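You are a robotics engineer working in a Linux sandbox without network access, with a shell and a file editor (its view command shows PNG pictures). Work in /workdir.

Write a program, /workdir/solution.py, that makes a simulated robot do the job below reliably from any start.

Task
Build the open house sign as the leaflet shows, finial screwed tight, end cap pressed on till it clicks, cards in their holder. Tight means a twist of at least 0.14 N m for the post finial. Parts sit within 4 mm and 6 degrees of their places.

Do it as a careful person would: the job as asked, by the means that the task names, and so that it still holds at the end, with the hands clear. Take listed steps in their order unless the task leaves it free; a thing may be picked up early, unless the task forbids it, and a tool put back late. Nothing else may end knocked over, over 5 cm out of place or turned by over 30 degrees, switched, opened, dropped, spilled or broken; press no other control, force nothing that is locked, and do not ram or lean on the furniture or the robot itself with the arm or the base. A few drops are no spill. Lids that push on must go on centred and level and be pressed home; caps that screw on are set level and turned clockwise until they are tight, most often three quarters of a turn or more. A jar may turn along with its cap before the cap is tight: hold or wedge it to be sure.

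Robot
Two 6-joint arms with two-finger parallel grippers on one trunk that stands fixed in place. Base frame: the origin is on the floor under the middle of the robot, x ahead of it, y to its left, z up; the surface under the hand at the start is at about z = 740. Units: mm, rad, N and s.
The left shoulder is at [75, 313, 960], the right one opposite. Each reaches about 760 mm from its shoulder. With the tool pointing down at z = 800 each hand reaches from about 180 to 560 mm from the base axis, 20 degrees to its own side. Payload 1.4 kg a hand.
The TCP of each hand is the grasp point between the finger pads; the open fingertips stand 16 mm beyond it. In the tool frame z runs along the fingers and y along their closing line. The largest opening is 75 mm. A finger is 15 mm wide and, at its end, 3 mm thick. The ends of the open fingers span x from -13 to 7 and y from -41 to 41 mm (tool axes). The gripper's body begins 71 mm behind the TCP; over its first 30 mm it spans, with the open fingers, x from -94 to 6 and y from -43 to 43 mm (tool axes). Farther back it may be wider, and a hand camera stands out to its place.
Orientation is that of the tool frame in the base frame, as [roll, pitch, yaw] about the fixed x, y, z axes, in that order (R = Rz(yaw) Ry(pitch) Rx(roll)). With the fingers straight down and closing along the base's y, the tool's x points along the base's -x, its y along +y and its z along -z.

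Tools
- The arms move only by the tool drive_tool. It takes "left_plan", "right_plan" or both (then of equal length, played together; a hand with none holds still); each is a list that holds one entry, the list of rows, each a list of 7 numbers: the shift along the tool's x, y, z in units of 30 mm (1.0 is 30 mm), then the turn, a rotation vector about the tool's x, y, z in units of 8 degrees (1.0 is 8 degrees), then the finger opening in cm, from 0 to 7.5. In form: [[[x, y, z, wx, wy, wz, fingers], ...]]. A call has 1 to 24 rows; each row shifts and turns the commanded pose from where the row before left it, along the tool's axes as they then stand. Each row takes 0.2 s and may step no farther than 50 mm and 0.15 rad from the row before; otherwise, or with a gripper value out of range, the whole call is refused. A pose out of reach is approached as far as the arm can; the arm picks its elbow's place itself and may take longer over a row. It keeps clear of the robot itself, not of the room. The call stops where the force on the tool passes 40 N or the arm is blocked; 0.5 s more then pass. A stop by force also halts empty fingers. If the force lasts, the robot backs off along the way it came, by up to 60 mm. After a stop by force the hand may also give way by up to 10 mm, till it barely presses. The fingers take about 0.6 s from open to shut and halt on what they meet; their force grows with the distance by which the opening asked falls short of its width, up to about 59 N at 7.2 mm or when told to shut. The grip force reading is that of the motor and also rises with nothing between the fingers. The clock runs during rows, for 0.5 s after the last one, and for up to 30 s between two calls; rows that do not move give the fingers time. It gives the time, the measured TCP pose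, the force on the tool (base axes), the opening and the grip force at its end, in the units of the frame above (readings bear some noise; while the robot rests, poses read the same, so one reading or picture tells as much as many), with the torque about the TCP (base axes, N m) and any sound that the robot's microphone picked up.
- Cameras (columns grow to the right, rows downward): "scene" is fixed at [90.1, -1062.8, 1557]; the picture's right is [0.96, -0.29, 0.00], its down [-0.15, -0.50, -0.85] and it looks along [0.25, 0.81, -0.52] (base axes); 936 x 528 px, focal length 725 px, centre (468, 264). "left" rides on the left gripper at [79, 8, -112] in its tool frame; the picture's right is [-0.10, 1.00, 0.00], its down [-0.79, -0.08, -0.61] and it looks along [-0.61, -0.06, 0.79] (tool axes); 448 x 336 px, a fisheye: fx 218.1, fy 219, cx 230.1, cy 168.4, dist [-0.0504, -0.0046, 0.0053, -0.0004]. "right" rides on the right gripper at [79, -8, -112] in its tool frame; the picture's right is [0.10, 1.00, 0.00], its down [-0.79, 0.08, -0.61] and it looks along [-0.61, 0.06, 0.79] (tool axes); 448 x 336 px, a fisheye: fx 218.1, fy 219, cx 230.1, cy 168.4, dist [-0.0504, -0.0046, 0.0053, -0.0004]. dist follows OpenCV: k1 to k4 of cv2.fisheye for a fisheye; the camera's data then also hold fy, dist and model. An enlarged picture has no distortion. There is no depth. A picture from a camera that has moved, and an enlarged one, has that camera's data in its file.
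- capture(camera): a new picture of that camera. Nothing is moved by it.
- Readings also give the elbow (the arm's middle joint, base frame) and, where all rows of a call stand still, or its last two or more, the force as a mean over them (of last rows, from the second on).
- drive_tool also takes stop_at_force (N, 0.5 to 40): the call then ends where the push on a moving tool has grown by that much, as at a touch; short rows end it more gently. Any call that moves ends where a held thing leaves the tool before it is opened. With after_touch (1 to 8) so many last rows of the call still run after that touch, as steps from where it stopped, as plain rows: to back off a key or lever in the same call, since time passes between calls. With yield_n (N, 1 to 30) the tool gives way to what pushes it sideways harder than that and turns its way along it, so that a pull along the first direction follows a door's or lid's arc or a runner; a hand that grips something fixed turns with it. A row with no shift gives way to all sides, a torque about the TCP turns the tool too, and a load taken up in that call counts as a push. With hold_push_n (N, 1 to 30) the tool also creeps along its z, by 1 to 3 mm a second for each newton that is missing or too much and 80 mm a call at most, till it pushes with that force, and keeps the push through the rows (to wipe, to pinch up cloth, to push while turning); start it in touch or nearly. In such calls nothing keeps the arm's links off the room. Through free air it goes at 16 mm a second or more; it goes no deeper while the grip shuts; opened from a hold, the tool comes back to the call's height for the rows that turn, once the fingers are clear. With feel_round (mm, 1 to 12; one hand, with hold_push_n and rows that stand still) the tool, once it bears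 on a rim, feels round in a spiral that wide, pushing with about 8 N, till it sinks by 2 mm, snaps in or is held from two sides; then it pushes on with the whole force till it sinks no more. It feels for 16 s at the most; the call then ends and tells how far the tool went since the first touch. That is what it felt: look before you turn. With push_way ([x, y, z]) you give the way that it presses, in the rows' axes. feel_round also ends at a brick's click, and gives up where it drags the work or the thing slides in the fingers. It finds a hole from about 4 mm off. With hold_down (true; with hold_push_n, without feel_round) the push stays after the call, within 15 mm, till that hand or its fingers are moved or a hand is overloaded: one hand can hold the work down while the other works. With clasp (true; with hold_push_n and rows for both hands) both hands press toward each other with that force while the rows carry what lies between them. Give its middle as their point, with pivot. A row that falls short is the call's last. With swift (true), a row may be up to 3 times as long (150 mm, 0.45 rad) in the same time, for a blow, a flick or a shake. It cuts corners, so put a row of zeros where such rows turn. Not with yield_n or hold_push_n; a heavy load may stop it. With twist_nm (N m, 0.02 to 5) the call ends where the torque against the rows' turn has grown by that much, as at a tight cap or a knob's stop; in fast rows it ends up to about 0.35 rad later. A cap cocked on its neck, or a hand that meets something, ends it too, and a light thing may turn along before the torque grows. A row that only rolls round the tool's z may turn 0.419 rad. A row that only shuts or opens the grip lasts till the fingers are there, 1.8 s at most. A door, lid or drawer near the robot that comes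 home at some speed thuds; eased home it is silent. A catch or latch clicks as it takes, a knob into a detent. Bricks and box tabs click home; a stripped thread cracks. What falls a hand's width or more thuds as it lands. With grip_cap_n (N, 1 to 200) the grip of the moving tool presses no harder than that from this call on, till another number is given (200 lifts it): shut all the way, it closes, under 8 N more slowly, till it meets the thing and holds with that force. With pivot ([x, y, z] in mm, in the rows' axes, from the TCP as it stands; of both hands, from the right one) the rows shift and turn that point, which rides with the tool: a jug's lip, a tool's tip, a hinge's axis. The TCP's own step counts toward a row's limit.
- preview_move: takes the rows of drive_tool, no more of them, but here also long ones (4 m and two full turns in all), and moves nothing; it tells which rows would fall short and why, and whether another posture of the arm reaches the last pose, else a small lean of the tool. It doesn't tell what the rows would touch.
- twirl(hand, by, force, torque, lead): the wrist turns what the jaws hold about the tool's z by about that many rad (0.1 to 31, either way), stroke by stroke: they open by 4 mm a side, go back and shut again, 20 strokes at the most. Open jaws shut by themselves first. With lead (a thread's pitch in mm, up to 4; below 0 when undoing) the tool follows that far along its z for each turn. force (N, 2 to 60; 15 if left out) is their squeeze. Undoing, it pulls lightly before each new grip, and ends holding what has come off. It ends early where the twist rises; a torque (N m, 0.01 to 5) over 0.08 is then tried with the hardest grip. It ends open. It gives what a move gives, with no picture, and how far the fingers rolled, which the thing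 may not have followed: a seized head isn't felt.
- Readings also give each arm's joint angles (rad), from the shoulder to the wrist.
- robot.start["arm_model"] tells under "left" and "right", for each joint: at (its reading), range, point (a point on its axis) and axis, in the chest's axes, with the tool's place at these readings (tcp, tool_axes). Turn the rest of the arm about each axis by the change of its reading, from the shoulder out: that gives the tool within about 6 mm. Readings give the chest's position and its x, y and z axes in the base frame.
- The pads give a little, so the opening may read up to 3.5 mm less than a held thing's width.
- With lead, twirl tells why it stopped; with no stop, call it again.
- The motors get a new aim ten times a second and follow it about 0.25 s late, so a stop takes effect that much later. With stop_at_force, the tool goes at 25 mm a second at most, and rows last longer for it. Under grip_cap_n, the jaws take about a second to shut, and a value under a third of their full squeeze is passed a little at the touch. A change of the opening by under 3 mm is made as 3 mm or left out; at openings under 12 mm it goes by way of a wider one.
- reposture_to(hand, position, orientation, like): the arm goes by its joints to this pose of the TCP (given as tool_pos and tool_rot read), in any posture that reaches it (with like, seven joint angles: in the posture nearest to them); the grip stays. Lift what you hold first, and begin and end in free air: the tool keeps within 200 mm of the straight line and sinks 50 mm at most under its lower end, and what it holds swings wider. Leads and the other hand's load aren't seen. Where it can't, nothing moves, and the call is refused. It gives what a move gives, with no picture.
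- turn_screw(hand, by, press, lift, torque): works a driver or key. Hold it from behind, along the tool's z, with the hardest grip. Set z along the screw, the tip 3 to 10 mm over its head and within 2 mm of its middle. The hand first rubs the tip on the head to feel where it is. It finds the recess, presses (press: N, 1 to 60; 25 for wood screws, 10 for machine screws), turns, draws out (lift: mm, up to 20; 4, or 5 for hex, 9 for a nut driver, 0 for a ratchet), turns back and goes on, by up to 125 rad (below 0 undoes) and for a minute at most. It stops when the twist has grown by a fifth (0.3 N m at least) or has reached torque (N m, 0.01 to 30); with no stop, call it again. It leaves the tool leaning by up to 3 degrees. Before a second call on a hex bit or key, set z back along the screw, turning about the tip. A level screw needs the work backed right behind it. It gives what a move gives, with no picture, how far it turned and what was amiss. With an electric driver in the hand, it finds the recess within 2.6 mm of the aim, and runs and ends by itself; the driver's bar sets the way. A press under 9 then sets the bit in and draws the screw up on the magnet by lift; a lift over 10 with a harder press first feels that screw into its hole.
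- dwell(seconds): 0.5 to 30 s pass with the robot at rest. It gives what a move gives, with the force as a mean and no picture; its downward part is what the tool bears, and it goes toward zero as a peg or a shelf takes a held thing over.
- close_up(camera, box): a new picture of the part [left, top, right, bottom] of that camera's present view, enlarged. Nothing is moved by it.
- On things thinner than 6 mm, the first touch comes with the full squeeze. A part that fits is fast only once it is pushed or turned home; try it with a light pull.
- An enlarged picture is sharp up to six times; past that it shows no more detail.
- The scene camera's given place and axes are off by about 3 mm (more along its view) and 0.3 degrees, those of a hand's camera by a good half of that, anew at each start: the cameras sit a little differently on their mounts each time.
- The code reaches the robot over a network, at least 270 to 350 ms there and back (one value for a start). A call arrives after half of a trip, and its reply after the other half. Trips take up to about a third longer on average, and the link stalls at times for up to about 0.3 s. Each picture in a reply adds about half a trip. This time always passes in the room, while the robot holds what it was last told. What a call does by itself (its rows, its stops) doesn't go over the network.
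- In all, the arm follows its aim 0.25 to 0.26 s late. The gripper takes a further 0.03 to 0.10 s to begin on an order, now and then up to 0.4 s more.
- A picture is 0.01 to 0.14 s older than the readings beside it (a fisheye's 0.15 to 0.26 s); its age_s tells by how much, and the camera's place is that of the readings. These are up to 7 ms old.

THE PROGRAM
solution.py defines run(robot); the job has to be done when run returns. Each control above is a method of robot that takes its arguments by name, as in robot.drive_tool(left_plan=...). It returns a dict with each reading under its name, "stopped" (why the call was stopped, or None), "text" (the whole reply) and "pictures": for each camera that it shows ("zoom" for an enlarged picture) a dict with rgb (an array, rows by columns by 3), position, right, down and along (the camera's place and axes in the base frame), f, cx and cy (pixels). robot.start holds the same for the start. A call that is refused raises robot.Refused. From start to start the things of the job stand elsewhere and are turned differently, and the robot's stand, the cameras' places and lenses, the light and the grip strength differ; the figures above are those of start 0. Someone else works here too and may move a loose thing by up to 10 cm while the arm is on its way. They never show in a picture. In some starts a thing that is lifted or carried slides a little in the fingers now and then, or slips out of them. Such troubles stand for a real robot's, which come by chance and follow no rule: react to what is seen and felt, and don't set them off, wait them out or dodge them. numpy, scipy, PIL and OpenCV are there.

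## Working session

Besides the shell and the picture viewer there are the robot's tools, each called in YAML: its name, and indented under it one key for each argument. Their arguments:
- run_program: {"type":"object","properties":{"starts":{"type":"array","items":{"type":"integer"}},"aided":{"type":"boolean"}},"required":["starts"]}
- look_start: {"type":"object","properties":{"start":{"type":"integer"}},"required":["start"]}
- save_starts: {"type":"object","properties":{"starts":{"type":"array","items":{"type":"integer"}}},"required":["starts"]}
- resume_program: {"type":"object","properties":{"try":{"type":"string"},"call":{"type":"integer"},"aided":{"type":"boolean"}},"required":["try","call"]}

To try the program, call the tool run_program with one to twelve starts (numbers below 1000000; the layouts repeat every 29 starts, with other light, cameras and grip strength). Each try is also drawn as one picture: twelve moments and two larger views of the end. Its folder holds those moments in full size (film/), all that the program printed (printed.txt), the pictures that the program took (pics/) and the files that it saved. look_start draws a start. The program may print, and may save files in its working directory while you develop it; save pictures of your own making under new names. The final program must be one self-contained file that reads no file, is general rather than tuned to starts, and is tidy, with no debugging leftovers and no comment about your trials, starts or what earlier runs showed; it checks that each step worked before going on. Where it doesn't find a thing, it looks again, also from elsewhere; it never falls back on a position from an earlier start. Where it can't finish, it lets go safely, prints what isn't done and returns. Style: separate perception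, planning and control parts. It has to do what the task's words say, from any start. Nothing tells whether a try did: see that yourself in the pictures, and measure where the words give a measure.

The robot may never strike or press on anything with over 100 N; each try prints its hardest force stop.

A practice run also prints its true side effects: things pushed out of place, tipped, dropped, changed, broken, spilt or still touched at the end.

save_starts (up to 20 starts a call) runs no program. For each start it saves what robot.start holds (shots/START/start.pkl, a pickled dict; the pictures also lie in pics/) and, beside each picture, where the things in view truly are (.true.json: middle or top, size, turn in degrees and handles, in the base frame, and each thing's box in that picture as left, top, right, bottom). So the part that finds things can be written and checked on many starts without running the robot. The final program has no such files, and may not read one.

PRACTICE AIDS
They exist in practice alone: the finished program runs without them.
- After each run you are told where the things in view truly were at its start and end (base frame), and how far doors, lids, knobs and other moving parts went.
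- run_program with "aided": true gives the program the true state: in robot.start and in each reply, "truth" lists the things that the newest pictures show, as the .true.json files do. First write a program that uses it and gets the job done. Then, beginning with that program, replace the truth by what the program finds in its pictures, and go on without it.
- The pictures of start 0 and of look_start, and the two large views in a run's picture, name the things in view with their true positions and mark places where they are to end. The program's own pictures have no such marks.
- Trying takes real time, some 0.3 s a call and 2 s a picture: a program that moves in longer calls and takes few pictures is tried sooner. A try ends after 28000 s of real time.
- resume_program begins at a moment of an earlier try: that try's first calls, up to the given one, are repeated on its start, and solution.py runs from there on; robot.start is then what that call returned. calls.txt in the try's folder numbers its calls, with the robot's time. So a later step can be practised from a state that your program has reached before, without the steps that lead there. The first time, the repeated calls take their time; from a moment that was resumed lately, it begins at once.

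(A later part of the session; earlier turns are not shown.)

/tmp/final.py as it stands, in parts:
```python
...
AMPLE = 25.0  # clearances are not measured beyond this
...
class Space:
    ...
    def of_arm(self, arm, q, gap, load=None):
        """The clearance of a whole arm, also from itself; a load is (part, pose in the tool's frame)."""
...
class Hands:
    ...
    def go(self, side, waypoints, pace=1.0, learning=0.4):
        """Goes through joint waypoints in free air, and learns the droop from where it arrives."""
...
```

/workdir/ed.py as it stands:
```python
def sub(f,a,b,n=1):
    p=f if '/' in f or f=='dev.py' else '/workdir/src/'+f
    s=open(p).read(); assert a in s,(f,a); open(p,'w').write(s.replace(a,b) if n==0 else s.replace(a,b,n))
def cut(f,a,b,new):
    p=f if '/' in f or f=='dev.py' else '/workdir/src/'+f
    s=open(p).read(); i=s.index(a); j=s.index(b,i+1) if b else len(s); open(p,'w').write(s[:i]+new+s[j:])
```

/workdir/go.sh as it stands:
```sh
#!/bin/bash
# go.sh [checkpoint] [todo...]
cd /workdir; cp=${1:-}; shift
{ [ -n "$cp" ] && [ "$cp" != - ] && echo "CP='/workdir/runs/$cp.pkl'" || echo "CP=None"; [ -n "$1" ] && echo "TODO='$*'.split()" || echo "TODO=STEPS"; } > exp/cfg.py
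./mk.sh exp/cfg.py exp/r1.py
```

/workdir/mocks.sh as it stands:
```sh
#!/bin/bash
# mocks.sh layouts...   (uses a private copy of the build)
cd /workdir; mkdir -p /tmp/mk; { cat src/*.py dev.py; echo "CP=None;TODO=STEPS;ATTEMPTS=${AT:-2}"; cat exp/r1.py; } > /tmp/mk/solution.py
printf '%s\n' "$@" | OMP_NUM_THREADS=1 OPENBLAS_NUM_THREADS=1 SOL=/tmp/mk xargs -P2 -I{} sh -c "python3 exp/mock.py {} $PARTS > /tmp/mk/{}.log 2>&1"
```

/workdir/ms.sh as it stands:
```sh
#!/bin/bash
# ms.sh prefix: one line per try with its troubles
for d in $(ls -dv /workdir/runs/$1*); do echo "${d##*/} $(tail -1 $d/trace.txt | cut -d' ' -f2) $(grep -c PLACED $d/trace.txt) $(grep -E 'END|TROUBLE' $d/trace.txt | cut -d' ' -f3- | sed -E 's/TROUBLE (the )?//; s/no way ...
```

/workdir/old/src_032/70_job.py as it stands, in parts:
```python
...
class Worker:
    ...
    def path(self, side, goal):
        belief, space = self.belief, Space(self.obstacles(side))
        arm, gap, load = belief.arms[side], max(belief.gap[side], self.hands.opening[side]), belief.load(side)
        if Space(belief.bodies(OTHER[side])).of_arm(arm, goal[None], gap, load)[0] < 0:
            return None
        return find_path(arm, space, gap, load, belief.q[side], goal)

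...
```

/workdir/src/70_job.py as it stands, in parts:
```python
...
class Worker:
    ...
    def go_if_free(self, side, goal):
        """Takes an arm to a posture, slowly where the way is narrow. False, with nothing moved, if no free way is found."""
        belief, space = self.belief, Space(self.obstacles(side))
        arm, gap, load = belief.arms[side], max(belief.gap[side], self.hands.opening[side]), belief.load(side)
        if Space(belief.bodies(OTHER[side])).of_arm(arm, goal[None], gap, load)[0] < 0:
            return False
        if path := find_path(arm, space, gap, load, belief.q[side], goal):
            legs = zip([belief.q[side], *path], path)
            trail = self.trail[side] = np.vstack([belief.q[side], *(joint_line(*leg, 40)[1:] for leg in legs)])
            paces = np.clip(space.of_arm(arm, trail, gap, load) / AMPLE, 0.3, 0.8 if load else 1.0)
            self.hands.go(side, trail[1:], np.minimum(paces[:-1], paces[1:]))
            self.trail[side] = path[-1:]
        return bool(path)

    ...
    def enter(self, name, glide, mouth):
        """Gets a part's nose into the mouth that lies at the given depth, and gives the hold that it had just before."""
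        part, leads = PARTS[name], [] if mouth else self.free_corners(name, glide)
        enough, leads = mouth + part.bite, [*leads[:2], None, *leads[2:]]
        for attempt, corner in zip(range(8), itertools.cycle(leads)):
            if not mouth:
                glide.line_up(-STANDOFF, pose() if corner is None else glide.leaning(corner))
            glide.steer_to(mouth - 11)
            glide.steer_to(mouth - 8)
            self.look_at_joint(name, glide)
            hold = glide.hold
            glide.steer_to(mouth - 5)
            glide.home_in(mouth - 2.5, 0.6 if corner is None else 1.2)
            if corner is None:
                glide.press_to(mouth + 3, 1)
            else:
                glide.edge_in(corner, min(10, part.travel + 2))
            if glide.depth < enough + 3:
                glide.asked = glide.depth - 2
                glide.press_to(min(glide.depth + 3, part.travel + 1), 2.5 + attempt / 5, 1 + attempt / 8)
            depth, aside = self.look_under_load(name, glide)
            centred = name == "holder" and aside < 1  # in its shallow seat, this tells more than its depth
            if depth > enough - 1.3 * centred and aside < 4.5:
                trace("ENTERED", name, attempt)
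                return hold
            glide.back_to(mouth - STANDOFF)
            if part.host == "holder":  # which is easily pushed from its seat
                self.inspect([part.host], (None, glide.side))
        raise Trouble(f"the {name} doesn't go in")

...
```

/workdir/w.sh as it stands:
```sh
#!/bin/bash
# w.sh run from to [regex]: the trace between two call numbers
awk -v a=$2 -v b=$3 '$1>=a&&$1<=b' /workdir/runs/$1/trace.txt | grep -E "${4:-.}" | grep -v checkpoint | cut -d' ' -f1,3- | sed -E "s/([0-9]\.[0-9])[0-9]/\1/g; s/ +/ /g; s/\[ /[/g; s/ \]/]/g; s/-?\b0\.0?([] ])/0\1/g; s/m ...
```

```bash
cd /workdir && grep -n "TROUBLE" runs/056_start216/trace.txt runs/056_start217/trace.txt runs/056_start213/trace.txt | cut -c1-150; grep -B22 -A12 "TROUBLE the sign" runs/056_start216/trace.txt | cut -c1-260; grep -B12 "TROUBLE the cap" runs/056_start217/trace.txt | cut -c1-220;  grep -E " cap [0-9]|click" runs/056_start217/trace.txt | tail -7| cut -c1-220
```

```text
runs/056_start216/trace.txt:71:59 649s TROUBLE the post has slipped out of the hand
runs/056_start216/trace.txt:206:228 1086s TROUBLE the sign isn't where it was
runs/056_start216/trace.txt:810:1132 3000s TROUBLE the cards has turned too far in the hand
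runs/056_start217/trace.txt:402:469 1241s TROUBLE the cap doesn't click
runs/056_start213/trace.txt:220:158 658s TROUBLE the arm has slid in the hand
runs/056_start213/trace.txt:257:192 730s TROUBLE the arm has slid in the hand
199 983s press 35.74 2.5 0 -> 40.66 [0.53 0.   0.48] [ 0.49 -0.33  0.74] [4.2, -6.7, -2.3]
200 987s press 52.66 2.5 0 -> 56.66 [0.74 0.01 1.13] [-0.02 -0.47  1.02] [3.6, -5.2, -3.6]
204 993s fit#91 base+ n362 f70 w55 moved 1.6mm 0.0deg
204 993s fit#92 arm n199 f66 w49 moved 0.6mm 0.3deg
204 993s seen 56.14 [-0.64  0.   -0.14] [-0.01 -0.49  0.97]
205 995s released at -0.25 2.62 0.97
212 1003s fit#93 base++ n963 f69 w58 moved 3.4mm 0.4deg
212 1003s fit#94 arm n358 f71 w48 moved 0.2mm 0.0deg
212 1003s SIGN {'arm': '-0.1/2.4'} true po+1.0 ar+0.0
212 1003s checkpoint arm place
212 1003s PLACED arm -0.07 2.36 1.59
212 1003s checkpoint arm installed
216 1066s fit#95 base++ n315 f67 w50 moved 1.7mm 0.5deg
217 1067s steer -30.0 [-0.06  0.91  2.62] [-0.43 -0.36  0.38]
218 1068s steer -30.0 [0.13 0.27 0.27] [-0.03 -0.09  0.25]
219 1069s steer -16 [-0.16  0.44  0.83] [-0.26 -0.19  0.46]
220 1070s steer -6 [-0.58  0.4  -0.61] [-0.09 -0.11  0.28]
222 1071s fit#96 base++ n310 f75 w50 moved 1.6mm 0.1deg
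223 1072s steer 0 [0.15 0.11 0.79] [-0.12 -0.21  0.45]
226 1079s fit#97 base++ n255 f44 w18 moved 24.0mm 2.3deg
226 1079s slide [-39.98  -2.06  -3.89] [-16.64   4.36  -7.45   1.48   0.94  -0.97] [10.8, -5.3, 0.0] [0.2, -0.26, 0.32] 27.6 off 5mm 1deg
228 1086s fit#98 base++ n257 f19 w8 moved 6.5mm 0.2deg
228 1086s TROUBLE the sign isn't where it was
228 1086s WHERE bring_near slide_base check_sign
228 1086s checkpoint trouble
238 1102s fit#99 base++ n477 f68 w61 moved 28.2mm 0.5deg
238 1102s fit#100 base++ n14 f59 w48 moved 0.3mm 0.0deg
238 1102s fit#101 base++ n224 f67 w53 moved 0.3mm 0.0deg
240 1105s fit#102 rack n317 f69 w48 moved 0.0mm 0.0deg
241 1106s fit#103 leaflet n338 f89 w59 moved 0.2mm 0.1deg
243 1109s fit#104 panel n424 f56 w47 moved 0.1mm 0.0deg
245 1112s fit#105 rider n223 f73 w51 moved 0.1mm 0.0deg
246 1114s fit#106 holder n154 f56 w49 moved 0.0mm 0.0deg
248 1117s fit#107 cards n332 f76 w57 moved 0.3mm 0.0deg
250 1120s fit#108 finial n291 f69 w46 moved 0.0mm 0.0deg
453 1190s cap 22 3.92 [-2.59  0.03  0.25] [[-6.4, 10.5, -1.4], [-1.4, -12.3, 0.1]]
454 1194s cap 27 4.84 [-2.14  0.01  0.87] [[-5.5, 15.2, -1.8], [-3.9, -13.4, 1.0]]
455 1198s cap 32 5.86 [-3.79  0.09 -1.24] [[4.1, 19.5, 2.6], [-2.8, -15.9, 0.7]]
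456 1201s cap 37 6.38 [-4.91  0.13 -2.48] [[2.5, 21.7, 0.1], [4.8, -23.4, -1.6]]
457 1206s cap 42 7.39 [-4.99  0.09 -0.44] [[-1.2, 22.6, -0.9], [-0.1, -22.7, -0.1]]
458 1209s cap 47 8.33 [-4.52  0.06  0.35] [[5.8, 27.9, 1.3], [-4.9, -23.6, 0.5]]
459 1213s cap 52 9.44 [-5.79  0.05  1.73] [[5.0, 27.8, -0.7], [-2.4, -25.8, -0.6]]
460 1216s cap 57 10.94 [-6.29  0.01  3.96] [[-5.5, 33.4, -0.9], [-5.9, -28.2, -0.3]]
461 1220s cap 62 11.95 [-7.1   0.01  4.65] [[0.9, 37.7, 0.6], [-5.2, -30.0, -1.7]]
467 1233s fit#155 base++++ n1194 f64 w60 moved 3.3mm 0.5deg
467 1233s fit#156 cap n195 f70 w50 moved 0.4mm 0.3deg
467 1233s seen -0.37 [-5.44 -0.09 -5.7 ] [ 4.96  0.53 -1.38]
469 1241s TROUBLE the cap doesn't click
540 1393s cap 8 7.25 [ 0.7  -0.16  3.85] [[-6.6, 3.0, -0.8], [-5.9, 2.5, 0.9]]
541 1397s cap 16 10.62 [-0.31 -0.11  2.74] [[2.9, 10.3, 2.1], [-4.8, -1.8, 0.8]]
542 1401s cap 22 11.67 [-2.37 -0.02  0.98] [[4.5, 13.7, 1.9], [4.5, -9.4, -0.5]]
543 1405s cap 27 12.72 [-1.78 -0.08  2.3 ] [[4.0, 17.2, 2.9], [-1.9, -7.6, 0.5]]
544 1409s cap 32 13.74 [-2.75 -0.04  1.52] [[4.5, 18.5, 2.8], [2.9, -12.4, -1.7]]
545 1414s cap 37 15.26 [-2.07 -0.14  4.03] [[-5.6, 19.4, -1.1], [4.4, -16.1, -0.4]]
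560 1441s PLACED cap 0.03 0.07 1.51
```

```bash
cd /workdir && ./w.sh 056_start217 405 453 | cut -c1-200; for s in 212 213 214 215 216 217 218 219 220 221 222 223; do grep -B1 "ENTERED cap" runs/056_start$s/trace.txt | grep seen | cut -c1-100; done;  for r in 054 055; do for d in runs/${r}_*; do grep -B1 "ENTERED cap" $d/trace.txt | grep seen | cut -c1-100; grep -c "cap doesn't click" $d/trace.txt | grep -v 0; done; done
```

```text
407 #141 base++++ n161 f72 w48 0.9mm 0.2deg
407 #142 cap n173 f65 w48 1.2mm 0.7deg
408 steer -30.0 [-0.3 2.6 0.7] [0.6 0 0]
409 steer -16 [-0.6 0.7 -0.3] [0.5 0 0]
410 steer -6 [0.4 -0.9 0.4] [0.3 0 0]
412 #143 base++++ n104 f68 w40 3.7mm 0.4deg
412 #144 cap n178 f61 w48 1.5mm 0.6deg
413 steer 0 [-0.2 0.5 -0.2] [0.6 0 0.1]
414 gap 27.8 30
418 #145 base++++ n261 f71 w55 1.2mm 0.2deg
418 #146 cap n144 f79 w49 0.7mm 1.2deg
418 held [0.2 0.1 -0.3 0.9 -0.8 -0.3]
418 MOVE cap place right 1.3 inf 
424 #147 base++++ n831 f63 w56 2.4mm 0.2deg
424 #148 cap n218 f67 w49 0.3mm 0.5deg
424 seen -16.3 [-0.4 0 0.9] [0 -0.7 -0.3]
426 steer -11.0 [-0.6 -0.4 -0.1] [0 -0.3 0.3]
427 steer -8.0 [-1.7 -0.9 -1.7] [0 0 0.1]
431 #149 base++++ n873 f58 w48 3.2mm 0.5deg
431 #150 cap n213 f65 w49 0.1mm 0.2deg
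431 seen -9.9 [-0.1 0 -3.3] [0.2 -0.1 -0.3]
432 steer -5.0 [0.7 -0.6 -0.2] [0.2 -0.4 0]
433 steer -2.5 [-0.1 -0.6 0.4] [0.2 -0.3 0]
434 press 3.0 1 0 -> 2.6 [-0.3 0 0.2] [0.3 -0.1 0] [5.5 -5.2 -1.5]
438 #151 base++++ n825 f62 w57 1.5mm 0.1deg
438 #152 cap n195 f68 w50 0.1mm 0.1deg
438 seen -0.6 [-1.5 0 -0.6] [0.8 -0.1 -0.4]
438 ENTERED cap 0
442 #153 base++++ n543 f56 w43 1.1mm 0.1deg
443 steer -30.0 [1.1 1.3 1.6] [0.6 -0.3 0]
444 steer -16 [0.5 0.8 -1.9] [0.3 0.2 0]
445 steer -6 [-0.3 0 -1.4] [0 0.3 0]
447 #154 base++++ n527 f53 w40 2.3mm 0.2deg
448 steer 0 [-0.6 -0.8 -0.2] [-0.3 0.5 0]
451 cap 8 1.5 [-3.2 0.1 -3.1] [[-5.0 1.8 -2.6] [1.6 -7.9 -1.2]]
452 cap 16 2.5 [-4.1 0.1 -3.1] [[2.1 7.4 -0.9] [4.6 -11.3 -2.0]]
453 cap 22 3.9 [-2.5 0 0.2] [[-6.4 10.5 -1.4] [-1.4 -12.3 0.1]]
789 1997s seen 4.3 [-0.15 -0.    0.61] [-0.07  0.55  0.03]
507 1300s seen 2.63 [-0.03 -0.    0.09] [-0.53 -0.18 -0.34]
513 1375s seen 3.15 [-0.2   0.01 -0.25] [-0.16  0.05 -0.48]
391 1021s seen 1.59 [ 0.01  0.01 -0.27] [-0.46  0.23 -1.15]
580 1687s seen 4.06 [-0.25  0.01  0.01] [0.27 0.68 0.21]
438 1146s seen -0.68 [-1.56  0.04 -0.66] [ 0.87 -0.16 -0.46]
524 1345s seen 2.01 [ 0.47 -0.02  0.46] [-0.23 -0.1  -0.24]
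389 1021s seen 2.37 [ 0.06 -0.01  0.44] [-0.17  0.46  0.22]
691 1862s seen 2.96 [ 0.37 -0.06  0.02] [-0.03  0.29  0.05]
558 1372s seen 2.82 [ 0.16  0.01 -0.23] [-0.56 -0.01 -0.18]
422 1363s seen 3.08 [ 0.2  -0.09 -0.11] [0.41 0.42 0.03]
406 1380s seen 2.41 [-0.26  0.05  0.23] [-0.02 -0.29  0.02]
371 894s seen 0.19 [ 0.04  0.02 -0.6 ] [0.58 0.3  0.1 ]
423 1743s seen 3.45 [ 0.34 -0.03 -0.08] [-0.19 -0.12 -0.2 ]
775 2180s seen 2.6 [ 0.17 -0.03  0.4 ] [0.21 0.1  0.22]
825 2258s seen 1.45 [ 0.49 -0.01 -1.01] [ 0.65  0.1  -0.62]
1072 2753s seen 2.8 [-0.15 -0.01  0.5 ] [0.09 0.16 0.19]
631 1941s seen 3.16 [-0.27 -0.01  0.06] [ 0.1  -0.17  0.46]
381 1128s seen 1.82 [-0.2  -0.    0.19] [0.08 0.31 0.3 ]
435 1612s seen 2.37 [ 0.34 -0.16 -0.22] [-0.23  0.4  -0.16]
499 1744s seen 2.19 [-0.18  0.05 -0.19] [ 0.5  -0.01  0.05]
488 1785s seen 3.28 [-0.08  0.02  0.42] [-0.25  0.12  0.43]
475 1721s seen 3.02 [ 0.44 -0.13 -0.09] [-0.45  0.16 -0.12]
436 1826s seen 2.72 [-0.11  0.01  0.11] [ 0.22 -0.13 -0.22]
817 2390s seen -0.86 [-0.47  0.12 -3.03] [ 0.38  0.02 -0.65]
894 2550s seen 0.03 [-0.16  0.04 -0.88] [ 0.33  0.21 -0.08]
501 1298s seen 2.98 [ 0.24 -0.01  0.41] [-0.96 -0.09 -0.95]
441 1388s seen -0.77 [-1.81  0.49 -0.87] [ 0.95 -0.29 -1.04]
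524 1554s seen 2.0 [ 0.24 -0.07  0.35] [-0.34 -0.22 -0.17]
1
383 1081s seen 1.69 [ 0.05  0.01 -0.32] [-0.58  0.07 -0.22]
405 1050s seen 2.99 [ 0.02 -0.02  0.58] [ 0.08  0.21 -0.23]
433 1191s seen 4.32 [ 0.05 -0.01  0.3 ] [0.13 0.2  0.08]
411 1384s seen 1.59 [-0.33  0.1  -0.24] [ 0.04  0.78 -0.22]
506 1232s seen 2.06 [ 0.53  0.02 -0.2 ] [-0.06  0.42 -0.04]
395 1236s seen 2.16 [ 0.21  0.   -0.3 ] [-0.51 -0.14 -0.78]
460 1328s seen 3.53 [ 0.31 -0.04  0.47] [ 0.26 -0.01 -0.24]
442 1289s seen 2.55 [ 0.07 -0.    0.07] [-0.14  0.35  0.15]
434 1157s seen 2.69 [-0.25 -0.01  0.45] [-0.06  0.78  0.06]
404 1080s seen 2.73 [ 0.51 -0.01  0.53] [-0.58  0.05 -0.09]
```

```bash
cd /workdir && cat > /tmp/e.py <<'E'
import sys; sys.path.insert(0,'/workdir')
from ed import *
f='src/70_job.py'
sub(f,'''            if depth > enough - 1.3 * centred and aside < 4.5:''','''            wary = name == "cap" and attempt < 2  # it goes only a little way on before it has to be pressed
            if depth > enough - 1.3 * centred + 1.5 * wary and aside < 4.5:''')
E
python3 /tmp/e.py; rm -rf runs/056_*/pics runs/056_*/film runs/056_*/f*.jpg; PARTS="" timeout 550 ./mocks.sh 21 28; W=330 ./ms.sh mock21; W=330 ./ms.sh mock28;  ./go.sh - && cp -r src old/src_057
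```

```text
mock21 0s 0 3 CRASH operands could not be broadcast together with shapes (12,) (11,) |END undone ['post', 'arm', 'peg', 'panel', 'cap', 'rider', 'finial', 'holder', 'cards'] true |
mock28 0s 0 3 CRASH operands could not be broadcast together with shapes (10,) (9,) |END undone ['post', 'arm', 'peg', 'panel', 'cap', 'rider', 'finial', 'holder', 'cards'] true |
```

```bash
cd /workdir && cat > /tmp/e.py <<'E'
import sys; sys.path.insert(0,'/workdir')
from ed import *
f='src/70_job.py'
sub(f,'''            paces = np.clip(space.of_arm(arm, trail, gap, load) / AMPLE, 0.3, 0.8 if load else 1.0)
            self.hands.go(side, trail[1:], np.minimum(paces[:-1], paces[1:]))
''','''            room = ndimage.minimum_filter1d(space.of_arm(arm, trail, gap, load), 2, origin=-1)
            self.hands.go(side, trail[1:], np.clip(room / AMPLE, 0.3, 0.8 if load else 1.0))
''')
E
python3 /tmp/e.py; python3 -c "
from scipy import ndimage; print(ndimage.minimum_filter1d([5.,9,9,3,9,9,1],2,origin=-1))"; PARTS="" timeout 550 ./mocks.sh 21 28; W=330 ./ms.sh mock21; W=330 ./ms.sh mock28;  ./go.sh - && rm -rf old/src_057; cp -r src old/src_057
```

```text
[5. 9. 3. 3. 9. 1. 1.]
mock21 219s 9 END undone [] true |
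mock28 107s 9 END undone [] true |
```

run_program:
  starts: [224,225,226,227,228,229,230,231,232,233,234,235]
  aided: true

```text
start 224: the program ran to its end; ended at 1972 s after 1115 calls; force stops 0; side effects: none; picture: runs/057_start224/film.png
truly, at the start (base frame, mm): sign post middle [474.0, 27.0, 754.0], turned -135.0 degrees; sign arm middle [294.0, -162.0, 754.0], turned -146.0 degrees; brass locking peg middle [567.0, 133.0, 760.0], turned -2.0 degrees; hanging sign panel middle [681.0, 0.0, 806.0], turned -162.0 degrees; rider strip middle [693.0, 48.0, 764.0], turned -162.0 degrees; card holder middle [235.0, -340.0, 754.0], turned -165.0 degrees; sales card pack middle [404.0, 29.0, 765.0], turned 25.0 degrees; arm end cap middle [630.0, -352.0, 749.0], turned 51.0 degrees; post finial middle [369.0, -388.0, 755.0], turned -161.0 degrees; sign base middle [491.0, -173.0, 768.0], turned -135.0 degrees; sign leaflet middle [498.0, -584.0, 873.0], turned -133.0 degrees
truly, at the end (base frame, mm): sign post middle [509.0, -104.0, 858.0], turned -113.0 degrees; sign arm middle [472.0, -184.0, 907.0], turned 66.0 degrees; brass locking peg middle [517.0, -84.0, 919.0], turned 10.0 degrees; hanging sign panel middle [467.0, -196.0, 863.0], turned -114.0 degrees; rider strip middle [465.0, -200.0, 929.0], turned -115.0 degrees; card holder middle [440.0, -100.0, 771.0], turned -114.0 degrees; sales card pack middle [440.0, -99.0, 786.0], turned -114.0 degrees; arm end cap middle [420.0, -297.0, 903.0], turned -24.0 degrees; post finial middle [508.0, -105.0, 973.0], turned -166.0 degrees; sign leaflet middle [498.0, -584.0, 873.0], turned -134.0 degrees

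start 225: the program ran to its end; ended at 2449 s after 1395 calls; force stops 0; side effects: none; picture: runs/057_start225/film.png
truly, at the start (base frame, mm): sign post middle [477.0, 88.0, 754.0], turned -130.0 degrees; sign arm middle [281.0, -163.0, 754.0], turned -146.0 degrees; brass locking peg middle [609.0, 44.0, 760.0], turned 34.0 degrees; hanging sign panel middle [709.0, -62.0, 806.0], turned -139.0 degrees; rider strip middle [701.0, -13.0, 764.0], turned -139.0 degrees; card holder middle [569.0, -272.0, 754.0], turned -129.0 degrees; sales card pack middle [536.0, 51.0, 765.0], turned -109.0 degrees; arm end cap middle [214.0, -135.0, 749.0], turned -48.0 degrees; post finial middle [340.0, -2.0, 755.0], turned 70.0 degrees; sign base middle [491.0, -173.0, 768.0], turned -135.0 degrees; sign parts rack middle [681.0, -30.0, 749.0], turned -139.0 degrees
truly, at the end (base frame, mm): sign post middle [506.0, -106.0, 858.0], turned -114.0 degrees; sign arm middle [470.0, -185.0, 908.0], turned 66.0 degrees; brass locking peg middle [515.0, -85.0, 919.0], turned -104.0 degrees; hanging sign panel middle [462.0, -199.0, 863.0], turned -114.0 degrees; rider strip middle [463.0, -200.0, 929.0], turned -114.0 degrees; card holder middle [437.0, -102.0, 771.0], turned -114.0 degrees; sales card pack middle [437.0, -102.0, 786.0], turned -114.0 degrees; arm end cap middle [418.0, -299.0, 904.0], turned -24.0 degrees; post finial middle [505.0, -107.0, 973.0], turned 109.0 degrees; sign leaflet middle [545.0, -536.0, 873.0], turned -138.0 degrees
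At the base: the sign isn't where it was.
At the cards: a move was stopped: stopped in row 5 (left hand): the held thing left the tool; the commanded pose is now the measured one.

start 226: the program ran to its end; ended at 1936 s after 1084 calls; force stops 0; side effects: none; picture: runs/057_start226/film.png
truly, at the start (base frame, mm): sign post middle [364.0, 131.0, 754.0], turned -97.0 degrees; sign arm middle [360.0, -202.0, 754.0], turned -84.0 degrees; brass locking peg middle [483.0, 159.0, 760.0], turned 168.0 degrees; hanging sign panel middle [573.0, 269.0, 806.0], turned -88.0 degrees; rider strip middle [530.0, 293.0, 764.0], turned -88.0 degrees; card holder middle [285.0, -260.0, 754.0], turned 80.0 degrees; sales card pack middle [355.0, 346.0, 765.0], turned 42.0 degrees; arm end cap middle [484.0, -293.0, 749.0], turned 128.0 degrees; post finial middle [566.0, -242.0, 755.0], turned -62.0 degrees; sign parts rack middle [531.0, 267.0, 749.0], turned -88.0 degrees; sign base middle [520.0, -25.0, 768.0], turned -90.0 degrees
truly, at the end (base frame, mm): sign post middle [545.0, 59.0, 858.0], turned 90.0 degrees; sign arm middle [547.0, -28.0, 908.0], turned 90.0 degrees; brass locking peg middle [545.0, 82.0, 919.0], turned 123.0 degrees; hanging sign panel middle [547.0, -43.0, 863.0], turned -88.0 degrees; rider strip middle [547.0, -45.0, 929.0], turned -89.0 degrees; card holder middle [481.0, 34.0, 771.0], turned 90.0 degrees; sales card pack middle [481.0, 33.0, 786.0], turned 90.0 degrees; arm end cap middle [548.0, -153.0, 904.0], turned 0.0 degrees; post finial middle [545.0, 58.0, 973.0], turned -170.0 degrees

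start 227: the program ran to its end; ended at 1768 s after 1032 calls; force stops 0; side effects: none; picture: runs/057_start227/film.png
truly, at the start (base frame, mm): sign post middle [248.0, 72.0, 754.0], turned -95.0 degrees; sign arm middle [318.0, -65.0, 754.0], turned -89.0 degrees; brass locking peg middle [353.0, -148.0, 760.0], turned 44.0 degrees; hanging sign panel middle [505.0, 299.0, 806.0], turned -77.0 degrees; rider strip middle [459.0, 315.0, 764.0], turned -77.0 degrees; card holder middle [479.0, -375.0, 754.0], turned 157.0 degrees; sales card pack middle [691.0, 162.0, 765.0], turned 47.0 degrees; arm end cap middle [254.0, -185.0, 749.0], turned 15.0 degrees; post finial middle [469.0, -237.0, 755.0], turned -64.0 degrees; sign parts rack middle [464.0, 290.0, 749.0], turned -77.0 degrees; sign base middle [470.0, -25.0, 768.0], turned -90.0 degrees
truly, at the end (base frame, mm): sign post middle [495.0, 59.0, 858.0], turned 90.0 degrees; sign arm middle [497.0, -29.0, 907.0], turned 90.0 degrees; brass locking peg middle [495.0, 81.0, 919.0], turned 124.0 degrees; hanging sign panel middle [497.0, -45.0, 863.0], turned -89.0 degrees; rider strip middle [497.0, -45.0, 929.0], turned -89.0 degrees; card holder middle [431.0, 35.0, 771.0], turned -90.0 degrees; sales card pack middle [432.0, 34.0, 786.0], turned -90.0 degrees; arm end cap middle [499.0, -154.0, 903.0], turned 180.0 degrees; post finial middle [495.0, 58.0, 974.0], turned 169.0 degrees

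start 228: the program ran to its end; ended at 3222 s after 1880 calls; force stops 1, the hardest at 40 N; side effects: none; picture: runs/057_start228/film.png
truly, at the start (base frame, mm): sign post middle [273.0, -102.0, 754.0], turned -84.0 degrees; sign arm middle [325.0, -310.0, 754.0], turned -90.0 degrees; brass locking peg middle [610.0, -55.0, 760.0], turned -86.0 degrees; hanging sign panel middle [483.0, 138.0, 806.0], turned -69.0 degrees; rider strip middle [434.0, 147.0, 764.0], turned -69.0 degrees; card holder middle [484.0, -397.0, 754.0], turned 105.0 degrees; sales card pack middle [617.0, 75.0, 765.0], turned -138.0 degrees; arm end cap middle [379.0, -499.0, 749.0], turned 33.0 degrees; post finial middle [344.0, -126.0, 755.0], turned -103.0 degrees; sign parts rack middle [444.0, 123.0, 749.0], turned -69.0 degrees; sign base middle [470.0, -175.0, 768.0], turned -90.0 degrees
truly, at the end (base frame, mm): sign post middle [491.0, -94.0, 858.0], turned -92.0 degrees; sign arm middle [490.0, -179.0, 908.0], turned 89.0 degrees; brass locking peg middle [491.0, -70.0, 919.0], turned -39.0 degrees; hanging sign panel middle [489.0, -194.0, 863.0], turned -90.0 degrees; rider strip middle [490.0, -197.0, 929.0], turned -91.0 degrees; card holder middle [426.0, -116.0, 771.0], turned -91.0 degrees; sales card pack middle [426.0, -117.0, 786.0], turned -92.0 degrees; arm end cap middle [488.0, -304.0, 904.0], turned -1.0 degrees; post finial middle [491.0, -95.0, 973.0], turned 170.0 degrees
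truly, parts that move: back door lever turns from 0 (shut) to 40 (open) degrees: -0 at the start, -0 to -0 on the way, -0 at the end
At the peg: the fingers shut to 0 mm on the peg.
At the base: the sign isn't where it was.
At the base: the right hand can't reach that far.
At the base: the sign isn't where it was.
At the post: a move was stopped: stopped in row 7 (left hand): the held thing left the tool; the commanded pose is now the measured one.
At the base: the sign isn't where it was.
At the base: a move was stopped: stopped in row 8 (left hand): the held thing left the tool; the commanded pose is now the measured one.
At the base: the base hasn't gone where it should.
At the cap: the cap doesn't click.
At the cap: a move was stopped: stopped in row 4 (left hand): the force on the tool passed its limit at 40 N (the readings are from after the stop); the commanded pose is now the measured one.
At the base: the sign isn't where it was.
At the base: the left hand met something.
At the base: the base hasn't gone where it should.

start 229: the program ran to its end; ended at 1817 s after 1034 calls; force stops 0; side effects: none; picture: runs/057_start229/film.png
truly, at the start (base frame, mm): sign post middle [291.0, 100.0, 754.0], turned -110.0 degrees; sign arm middle [312.0, -214.0, 754.0], turned -96.0 degrees; brass locking peg middle [637.0, 13.0, 760.0], turned -103.0 degrees; hanging sign panel middle [506.0, 190.0, 806.0], turned -107.0 degrees; rider strip middle [473.0, 227.0, 764.0], turned -107.0 degrees; card holder middle [251.0, -251.0, 754.0], turned 85.0 degrees; sales card pack middle [589.0, 109.0, 765.0], turned 105.0 degrees; arm end cap middle [602.0, -299.0, 749.0], turned 66.0 degrees; post finial middle [382.0, -290.0, 755.0],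 turned -114.0 degrees; sign parts rack middle [466.0, 202.0, 749.0], turned -107.0 degrees; sign base middle [470.0, -75.0, 768.0], turned -90.0 degrees
truly, at the end (base frame, mm): sign post middle [495.0, 9.0, 858.0], turned 90.0 degrees; sign arm middle [496.0, -77.0, 908.0], turned 90.0 degrees; brass locking peg middle [494.0, 32.0, 919.0], turned -55.0 degrees; hanging sign panel middle [496.0, -90.0, 863.0], turned -90.0 degrees; rider strip middle [496.0, -95.0, 929.0], turned -89.0 degrees; card holder middle [431.0, -15.0, 771.0], turned 90.0 degrees; sales card pack middle [431.0, -15.0, 786.0], turned 90.0 degrees; arm end cap middle [497.0, -202.0, 904.0], turned 0.0 degrees; post finial middle [495.0, 8.0, 974.0], turned 106.0 degrees

start 230: the program ran to its end; ended at 2645 s after 1641 calls; force stops 2, the hardest at 49 N; side effects: sign base tipped; sign rider on the floor; sign peg on the floor; card holder is still touched; picture: runs/057_start230/film.png
truly, at the start (base frame, mm): sign post middle [276.0, -91.0, 754.0], turned -91.0 degrees; sign arm middle [358.0, -242.0, 754.0], turned -90.0 degrees; brass locking peg middle [523.0, -335.0, 760.0], turned -155.0 degrees; hanging sign panel middle [515.0, 76.0, 806.0], turned -94.0 degrees; rider strip middle [475.0, 105.0, 764.0], turned -94.0 degrees; card holder middle [499.0, -433.0, 754.0], turned -66.0 degrees; sales card pack middle [693.0, 28.0, 765.0], turned 93.0 degrees; arm end cap middle [423.0, -515.0, 749.0], turned -163.0 degrees; post finial middle [357.0, -565.0, 755.0], turned -103.0 degrees; sign parts rack middle [473.0, 79.0, 749.0], turned -94.0 degrees
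truly, at the end (base frame, mm): sign post middle [278.0, -31.0, 773.0], turned -106.0 degrees; sign arm middle [208.0, -103.0, 747.0], turned -17.0 degrees; hanging sign panel middle [240.0, -134.0, 762.0], turned -106.0 degrees; card holder middle [294.0, -382.0, 1118.0], turned -39.0 degrees; sales card pack middle [693.0, 28.0, 765.0], turned 93.0 degrees; arm end cap middle [173.0, -223.0, 742.0], turned -14.0 degrees; post finial middle [178.0, -1.0, 725.0], turned 51.0 degrees; sign base middle [358.0, -142.0, 796.0], turned -105.0 degrees
truly, parts that move: back door lever turns from 0 (shut) to 40 (open) degrees: -0 at the start, -0 to -0 on the way, -0 at the end
At the post: the post isn't where it should lie.
At the arm: the right hand can't reach that far.
At the holder: a move was stopped: stopped in row 19 (right hand): the force on the tool passed its limit at 40 N (the readings are from after the stop); the commanded pose is now the measured one.
At the holder: the base isn't found.
At the holder: the base isn't found.
At the holder: the base isn't found.
At the holder: the base isn't found.
At the holder: the base isn't found.
At the holder: the base isn't found.

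start 231: the program ran to its end; ended at 2548 s after 1417 calls; force stops 0; side effects: none; picture: runs/057_start231/film.png
truly, at the start (base frame, mm): sign post middle [322.0, 52.0, 754.0], turned -69.0 degrees; sign arm middle [286.0, -236.0, 754.0], turned -75.0 degrees; brass locking peg middle [311.0, 280.0, 760.0], turned -112.0 degrees; hanging sign panel middle [499.0, 180.0, 806.0], turned -91.0 degrees; rider strip middle [457.0, 207.0, 764.0], turned -91.0 degrees; card holder middle [374.0, -465.0, 754.0], turned 0.0 degrees; sales card pack middle [564.0, 328.0, 765.0], turned 18.0 degrees; arm end cap middle [483.0, -305.0, 749.0], turned 142.0 degrees; post finial middle [391.0, -329.0, 755.0], turned -149.0 degrees; sign base middle [470.0, -75.0, 768.0], turned -90.0 degrees
truly, at the end (base frame, mm): sign post middle [495.0, 9.0, 858.0], turned -90.0 degrees; sign arm middle [497.0, -78.0, 907.0], turned 90.0 degrees; brass locking peg middle [494.0, 31.0, 919.0], turned 147.0 degrees; hanging sign panel middle [498.0, -94.0, 863.0], turned -89.0 degrees; rider strip middle [497.0, -97.0, 929.0], turned 91.0 degrees; card holder middle [432.0, -15.0, 771.0], turned 90.0 degrees; sales card pack middle [432.0, -15.0, 786.0], turned -90.0 degrees; arm end cap middle [499.0, -203.0, 903.0], turned -174.0 degrees; post finial middle [495.0, 8.0, 973.0], turned -109.0 degrees
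At the post: the post doesn't go in.
At the finial: the rider isn't seen on the sign.

start 232: the program ran to its end; ended at 2046 s after 1100 calls; force stops 0; side effects: none; picture: runs/057_start232/film.png
truly, at the start (base frame, mm): sign post middle [294.0, 145.0, 754.0], turned -76.0 degrees; sign arm middle [341.0, -114.0, 754.0], turned -79.0 degrees; brass locking peg middle [603.0, -143.0, 760.0], turned 43.0 degrees; hanging sign panel middle [500.0, 253.0, 806.0], turned -104.0 degrees; rider strip middle [466.0, 288.0, 764.0], turned -104.0 degrees; card holder middle [449.0, -250.0, 754.0], turned 50.0 degrees; sales card pack middle [659.0, 284.0, 765.0], turned 125.0 degrees; arm end cap middle [270.0, -227.0, 749.0], turned -50.0 degrees; post finial middle [242.0, -68.0, 755.0], turned -176.0 degrees; sign base middle [470.0, -25.0, 768.0], turned -90.0 degrees; sign parts rack middle [460.0, 263.0, 749.0], turned -104.0 degrees
truly, at the end (base frame, mm): sign post middle [496.0, 59.0, 858.0], turned 90.0 degrees; sign arm middle [494.0, -30.0, 907.0], turned 89.0 degrees; brass locking peg middle [496.0, 80.0, 919.0], turned 168.0 degrees; hanging sign panel middle [493.0, -44.0, 863.0], turned -91.0 degrees; rider strip middle [493.0, -47.0, 929.0], turned -91.0 degrees; card holder middle [432.0, 35.0, 771.0], turned 90.0 degrees; sales card pack middle [433.0, 35.0, 786.0], turned 90.0 degrees; arm end cap middle [491.0, -155.0, 903.0], turned 180.0 degrees; post finial middle [496.0, 57.0, 973.0], turned -159.0 degrees

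start 233: the program ran to its end; ended at 2210 s after 1310 calls; force stops 0; side effects: none; picture: runs/057_start233/film.png
truly, at the start (base frame, mm): sign post middle [395.0, 77.0, 754.0], turned -85.0 degrees; sign arm middle [326.0, -295.0, 754.0], turned -92.0 degrees; brass locking peg middle [332.0, -122.0, 760.0], turned 149.0 degrees; hanging sign panel middle [607.0, 99.0, 806.0], turned -83.0 degrees; rider strip middle [562.0, 120.0, 764.0], turned -83.0 degrees; card holder middle [390.0, -526.0, 754.0], turned 82.0 degrees; sales card pack middle [607.0, -115.0, 765.0], turned 46.0 degrees; arm end cap middle [449.0, -359.0, 749.0], turned 95.0 degrees; post finial middle [558.0, -358.0, 755.0], turned 155.0 degrees; sign base middle [470.0, -175.0, 768.0], turned -90.0 degrees
truly, at the end (base frame, mm): sign post middle [496.0, -91.0, 858.0], turned 90.0 degrees; sign arm middle [494.0, -178.0, 908.0], turned 90.0 degrees; brass locking peg middle [496.0, -69.0, 919.0], turned -179.0 degrees; hanging sign panel middle [495.0, -193.0, 863.0], turned -91.0 degrees; rider strip middle [494.0, -194.0, 929.0], turned -91.0 degrees; card holder middle [432.0, -115.0, 771.0], turned 90.0 degrees; sales card pack middle [432.0, -115.0, 786.0], turned -90.0 degrees; arm end cap middle [493.0, -303.0, 904.0], turned -4.0 degrees; post finial middle [496.0, -92.0, 973.0], turned 157.0 degrees
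truly, parts that move: back door lever turns from 0 (shut) to 40 (open) degrees: -0 at the start, -0 to -0 on the way, -0 at the end
At the post: the post isn't where it should lie.
At the cards: the cards doesn't go home.

start 234: the program ran to its end; ended at 1864 s after 1073 calls; force stops 0; side effects: none; picture: runs/057_start234/film.png
truly, at the start (base frame, mm): sign post middle [326.0, 30.0, 754.0], turned -89.0 degrees; sign arm middle [377.0, -297.0, 754.0], turned -92.0 degrees; brass locking peg middle [591.0, -171.0, 760.0], turned -18.0 degrees; hanging sign panel middle [498.0, 202.0, 806.0], turned -58.0 degrees; rider strip middle [448.0, 202.0, 764.0], turned -58.0 degrees; card holder middle [530.0, -337.0, 754.0], turned 94.0 degrees; sales card pack middle [286.0, -137.0, 765.0], turned -83.0 degrees; arm end cap middle [442.0, -439.0, 749.0], turned 175.0 degrees; post finial middle [295.0, -342.0, 755.0], turned -139.0 degrees; sign parts rack middle [462.0, 180.0, 749.0], turned -58.0 degrees; sign base middle [470.0, -125.0, 768.0], turned -90.0 degrees
truly, at the end (base frame, mm): sign post middle [521.0, -50.0, 858.0], turned -105.0 degrees; sign arm middle [500.0, -132.0, 908.0], turned 78.0 degrees; brass locking peg middle [527.0, -27.0, 919.0], turned -26.0 degrees; hanging sign panel middle [497.0, -147.0, 863.0], turned -105.0 degrees; rider strip middle [495.0, -149.0, 929.0], turned -105.0 degrees; card holder middle [453.0, -57.0, 771.0], turned 75.0 degrees; sales card pack middle [453.0, -57.0, 786.0], turned -105.0 degrees; arm end cap middle [468.0, -253.0, 904.0], turned 165.0 degrees; post finial middle [521.0, -51.0, 973.0], turned -154.0 degrees
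truly, parts that move: back door lever turns from 0 (shut) to 40 (open) degrees: -0 at the start, -0 to -0 on the way, -0 at the end

start 235: the program ran to its end; ended at 1873 s after 1084 calls; force stops 0; side effects: none; picture: runs/057_start235/film.png
truly, at the start (base frame, mm): sign post middle [308.0, 115.0, 754.0], turned -76.0 degrees; sign arm middle [335.0, -188.0, 754.0], turned -94.0 degrees; brass locking peg middle [498.0, 385.0, 760.0], turned 124.0 degrees; hanging sign panel middle [496.0, 221.0, 806.0], turned -78.0 degrees; rider strip middle [449.0, 238.0, 764.0], turned -78.0 degrees; card holder middle [267.0, -99.0, 754.0], turned -95.0 degrees; sales card pack middle [651.0, 265.0, 765.0], turned 27.0 degrees; arm end cap middle [572.0, -108.0, 749.0], turned -145.0 degrees; post finial middle [535.0, -233.0, 755.0], turned -61.0 degrees; sign parts rack middle [455.0, 212.0, 749.0], turned -78.0 degrees; sign base middle [470.0, -25.0, 768.0], turned -90.0 degrees
truly, at the end (base frame, mm): sign post middle [495.0, 59.0, 858.0], turned 90.0 degrees; sign arm middle [495.0, -28.0, 908.0], turned 90.0 degrees; brass locking peg middle [495.0, 81.0, 919.0], turned 172.0 degrees; hanging sign panel middle [494.0, -44.0, 863.0], turned -91.0 degrees; rider strip middle [494.0, -46.0, 929.0], turned -90.0 degrees; card holder middle [431.0, 34.0, 771.0], turned -90.0 degrees; sales card pack middle [431.0, 33.0, 786.0], turned -90.0 degrees; arm end cap middle [494.0, -153.0, 904.0], turned -3.0 degrees; post finial middle [495.0, 58.0, 974.0], turned 37.0 degrees
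At the holder: the holder doesn't go home.
```

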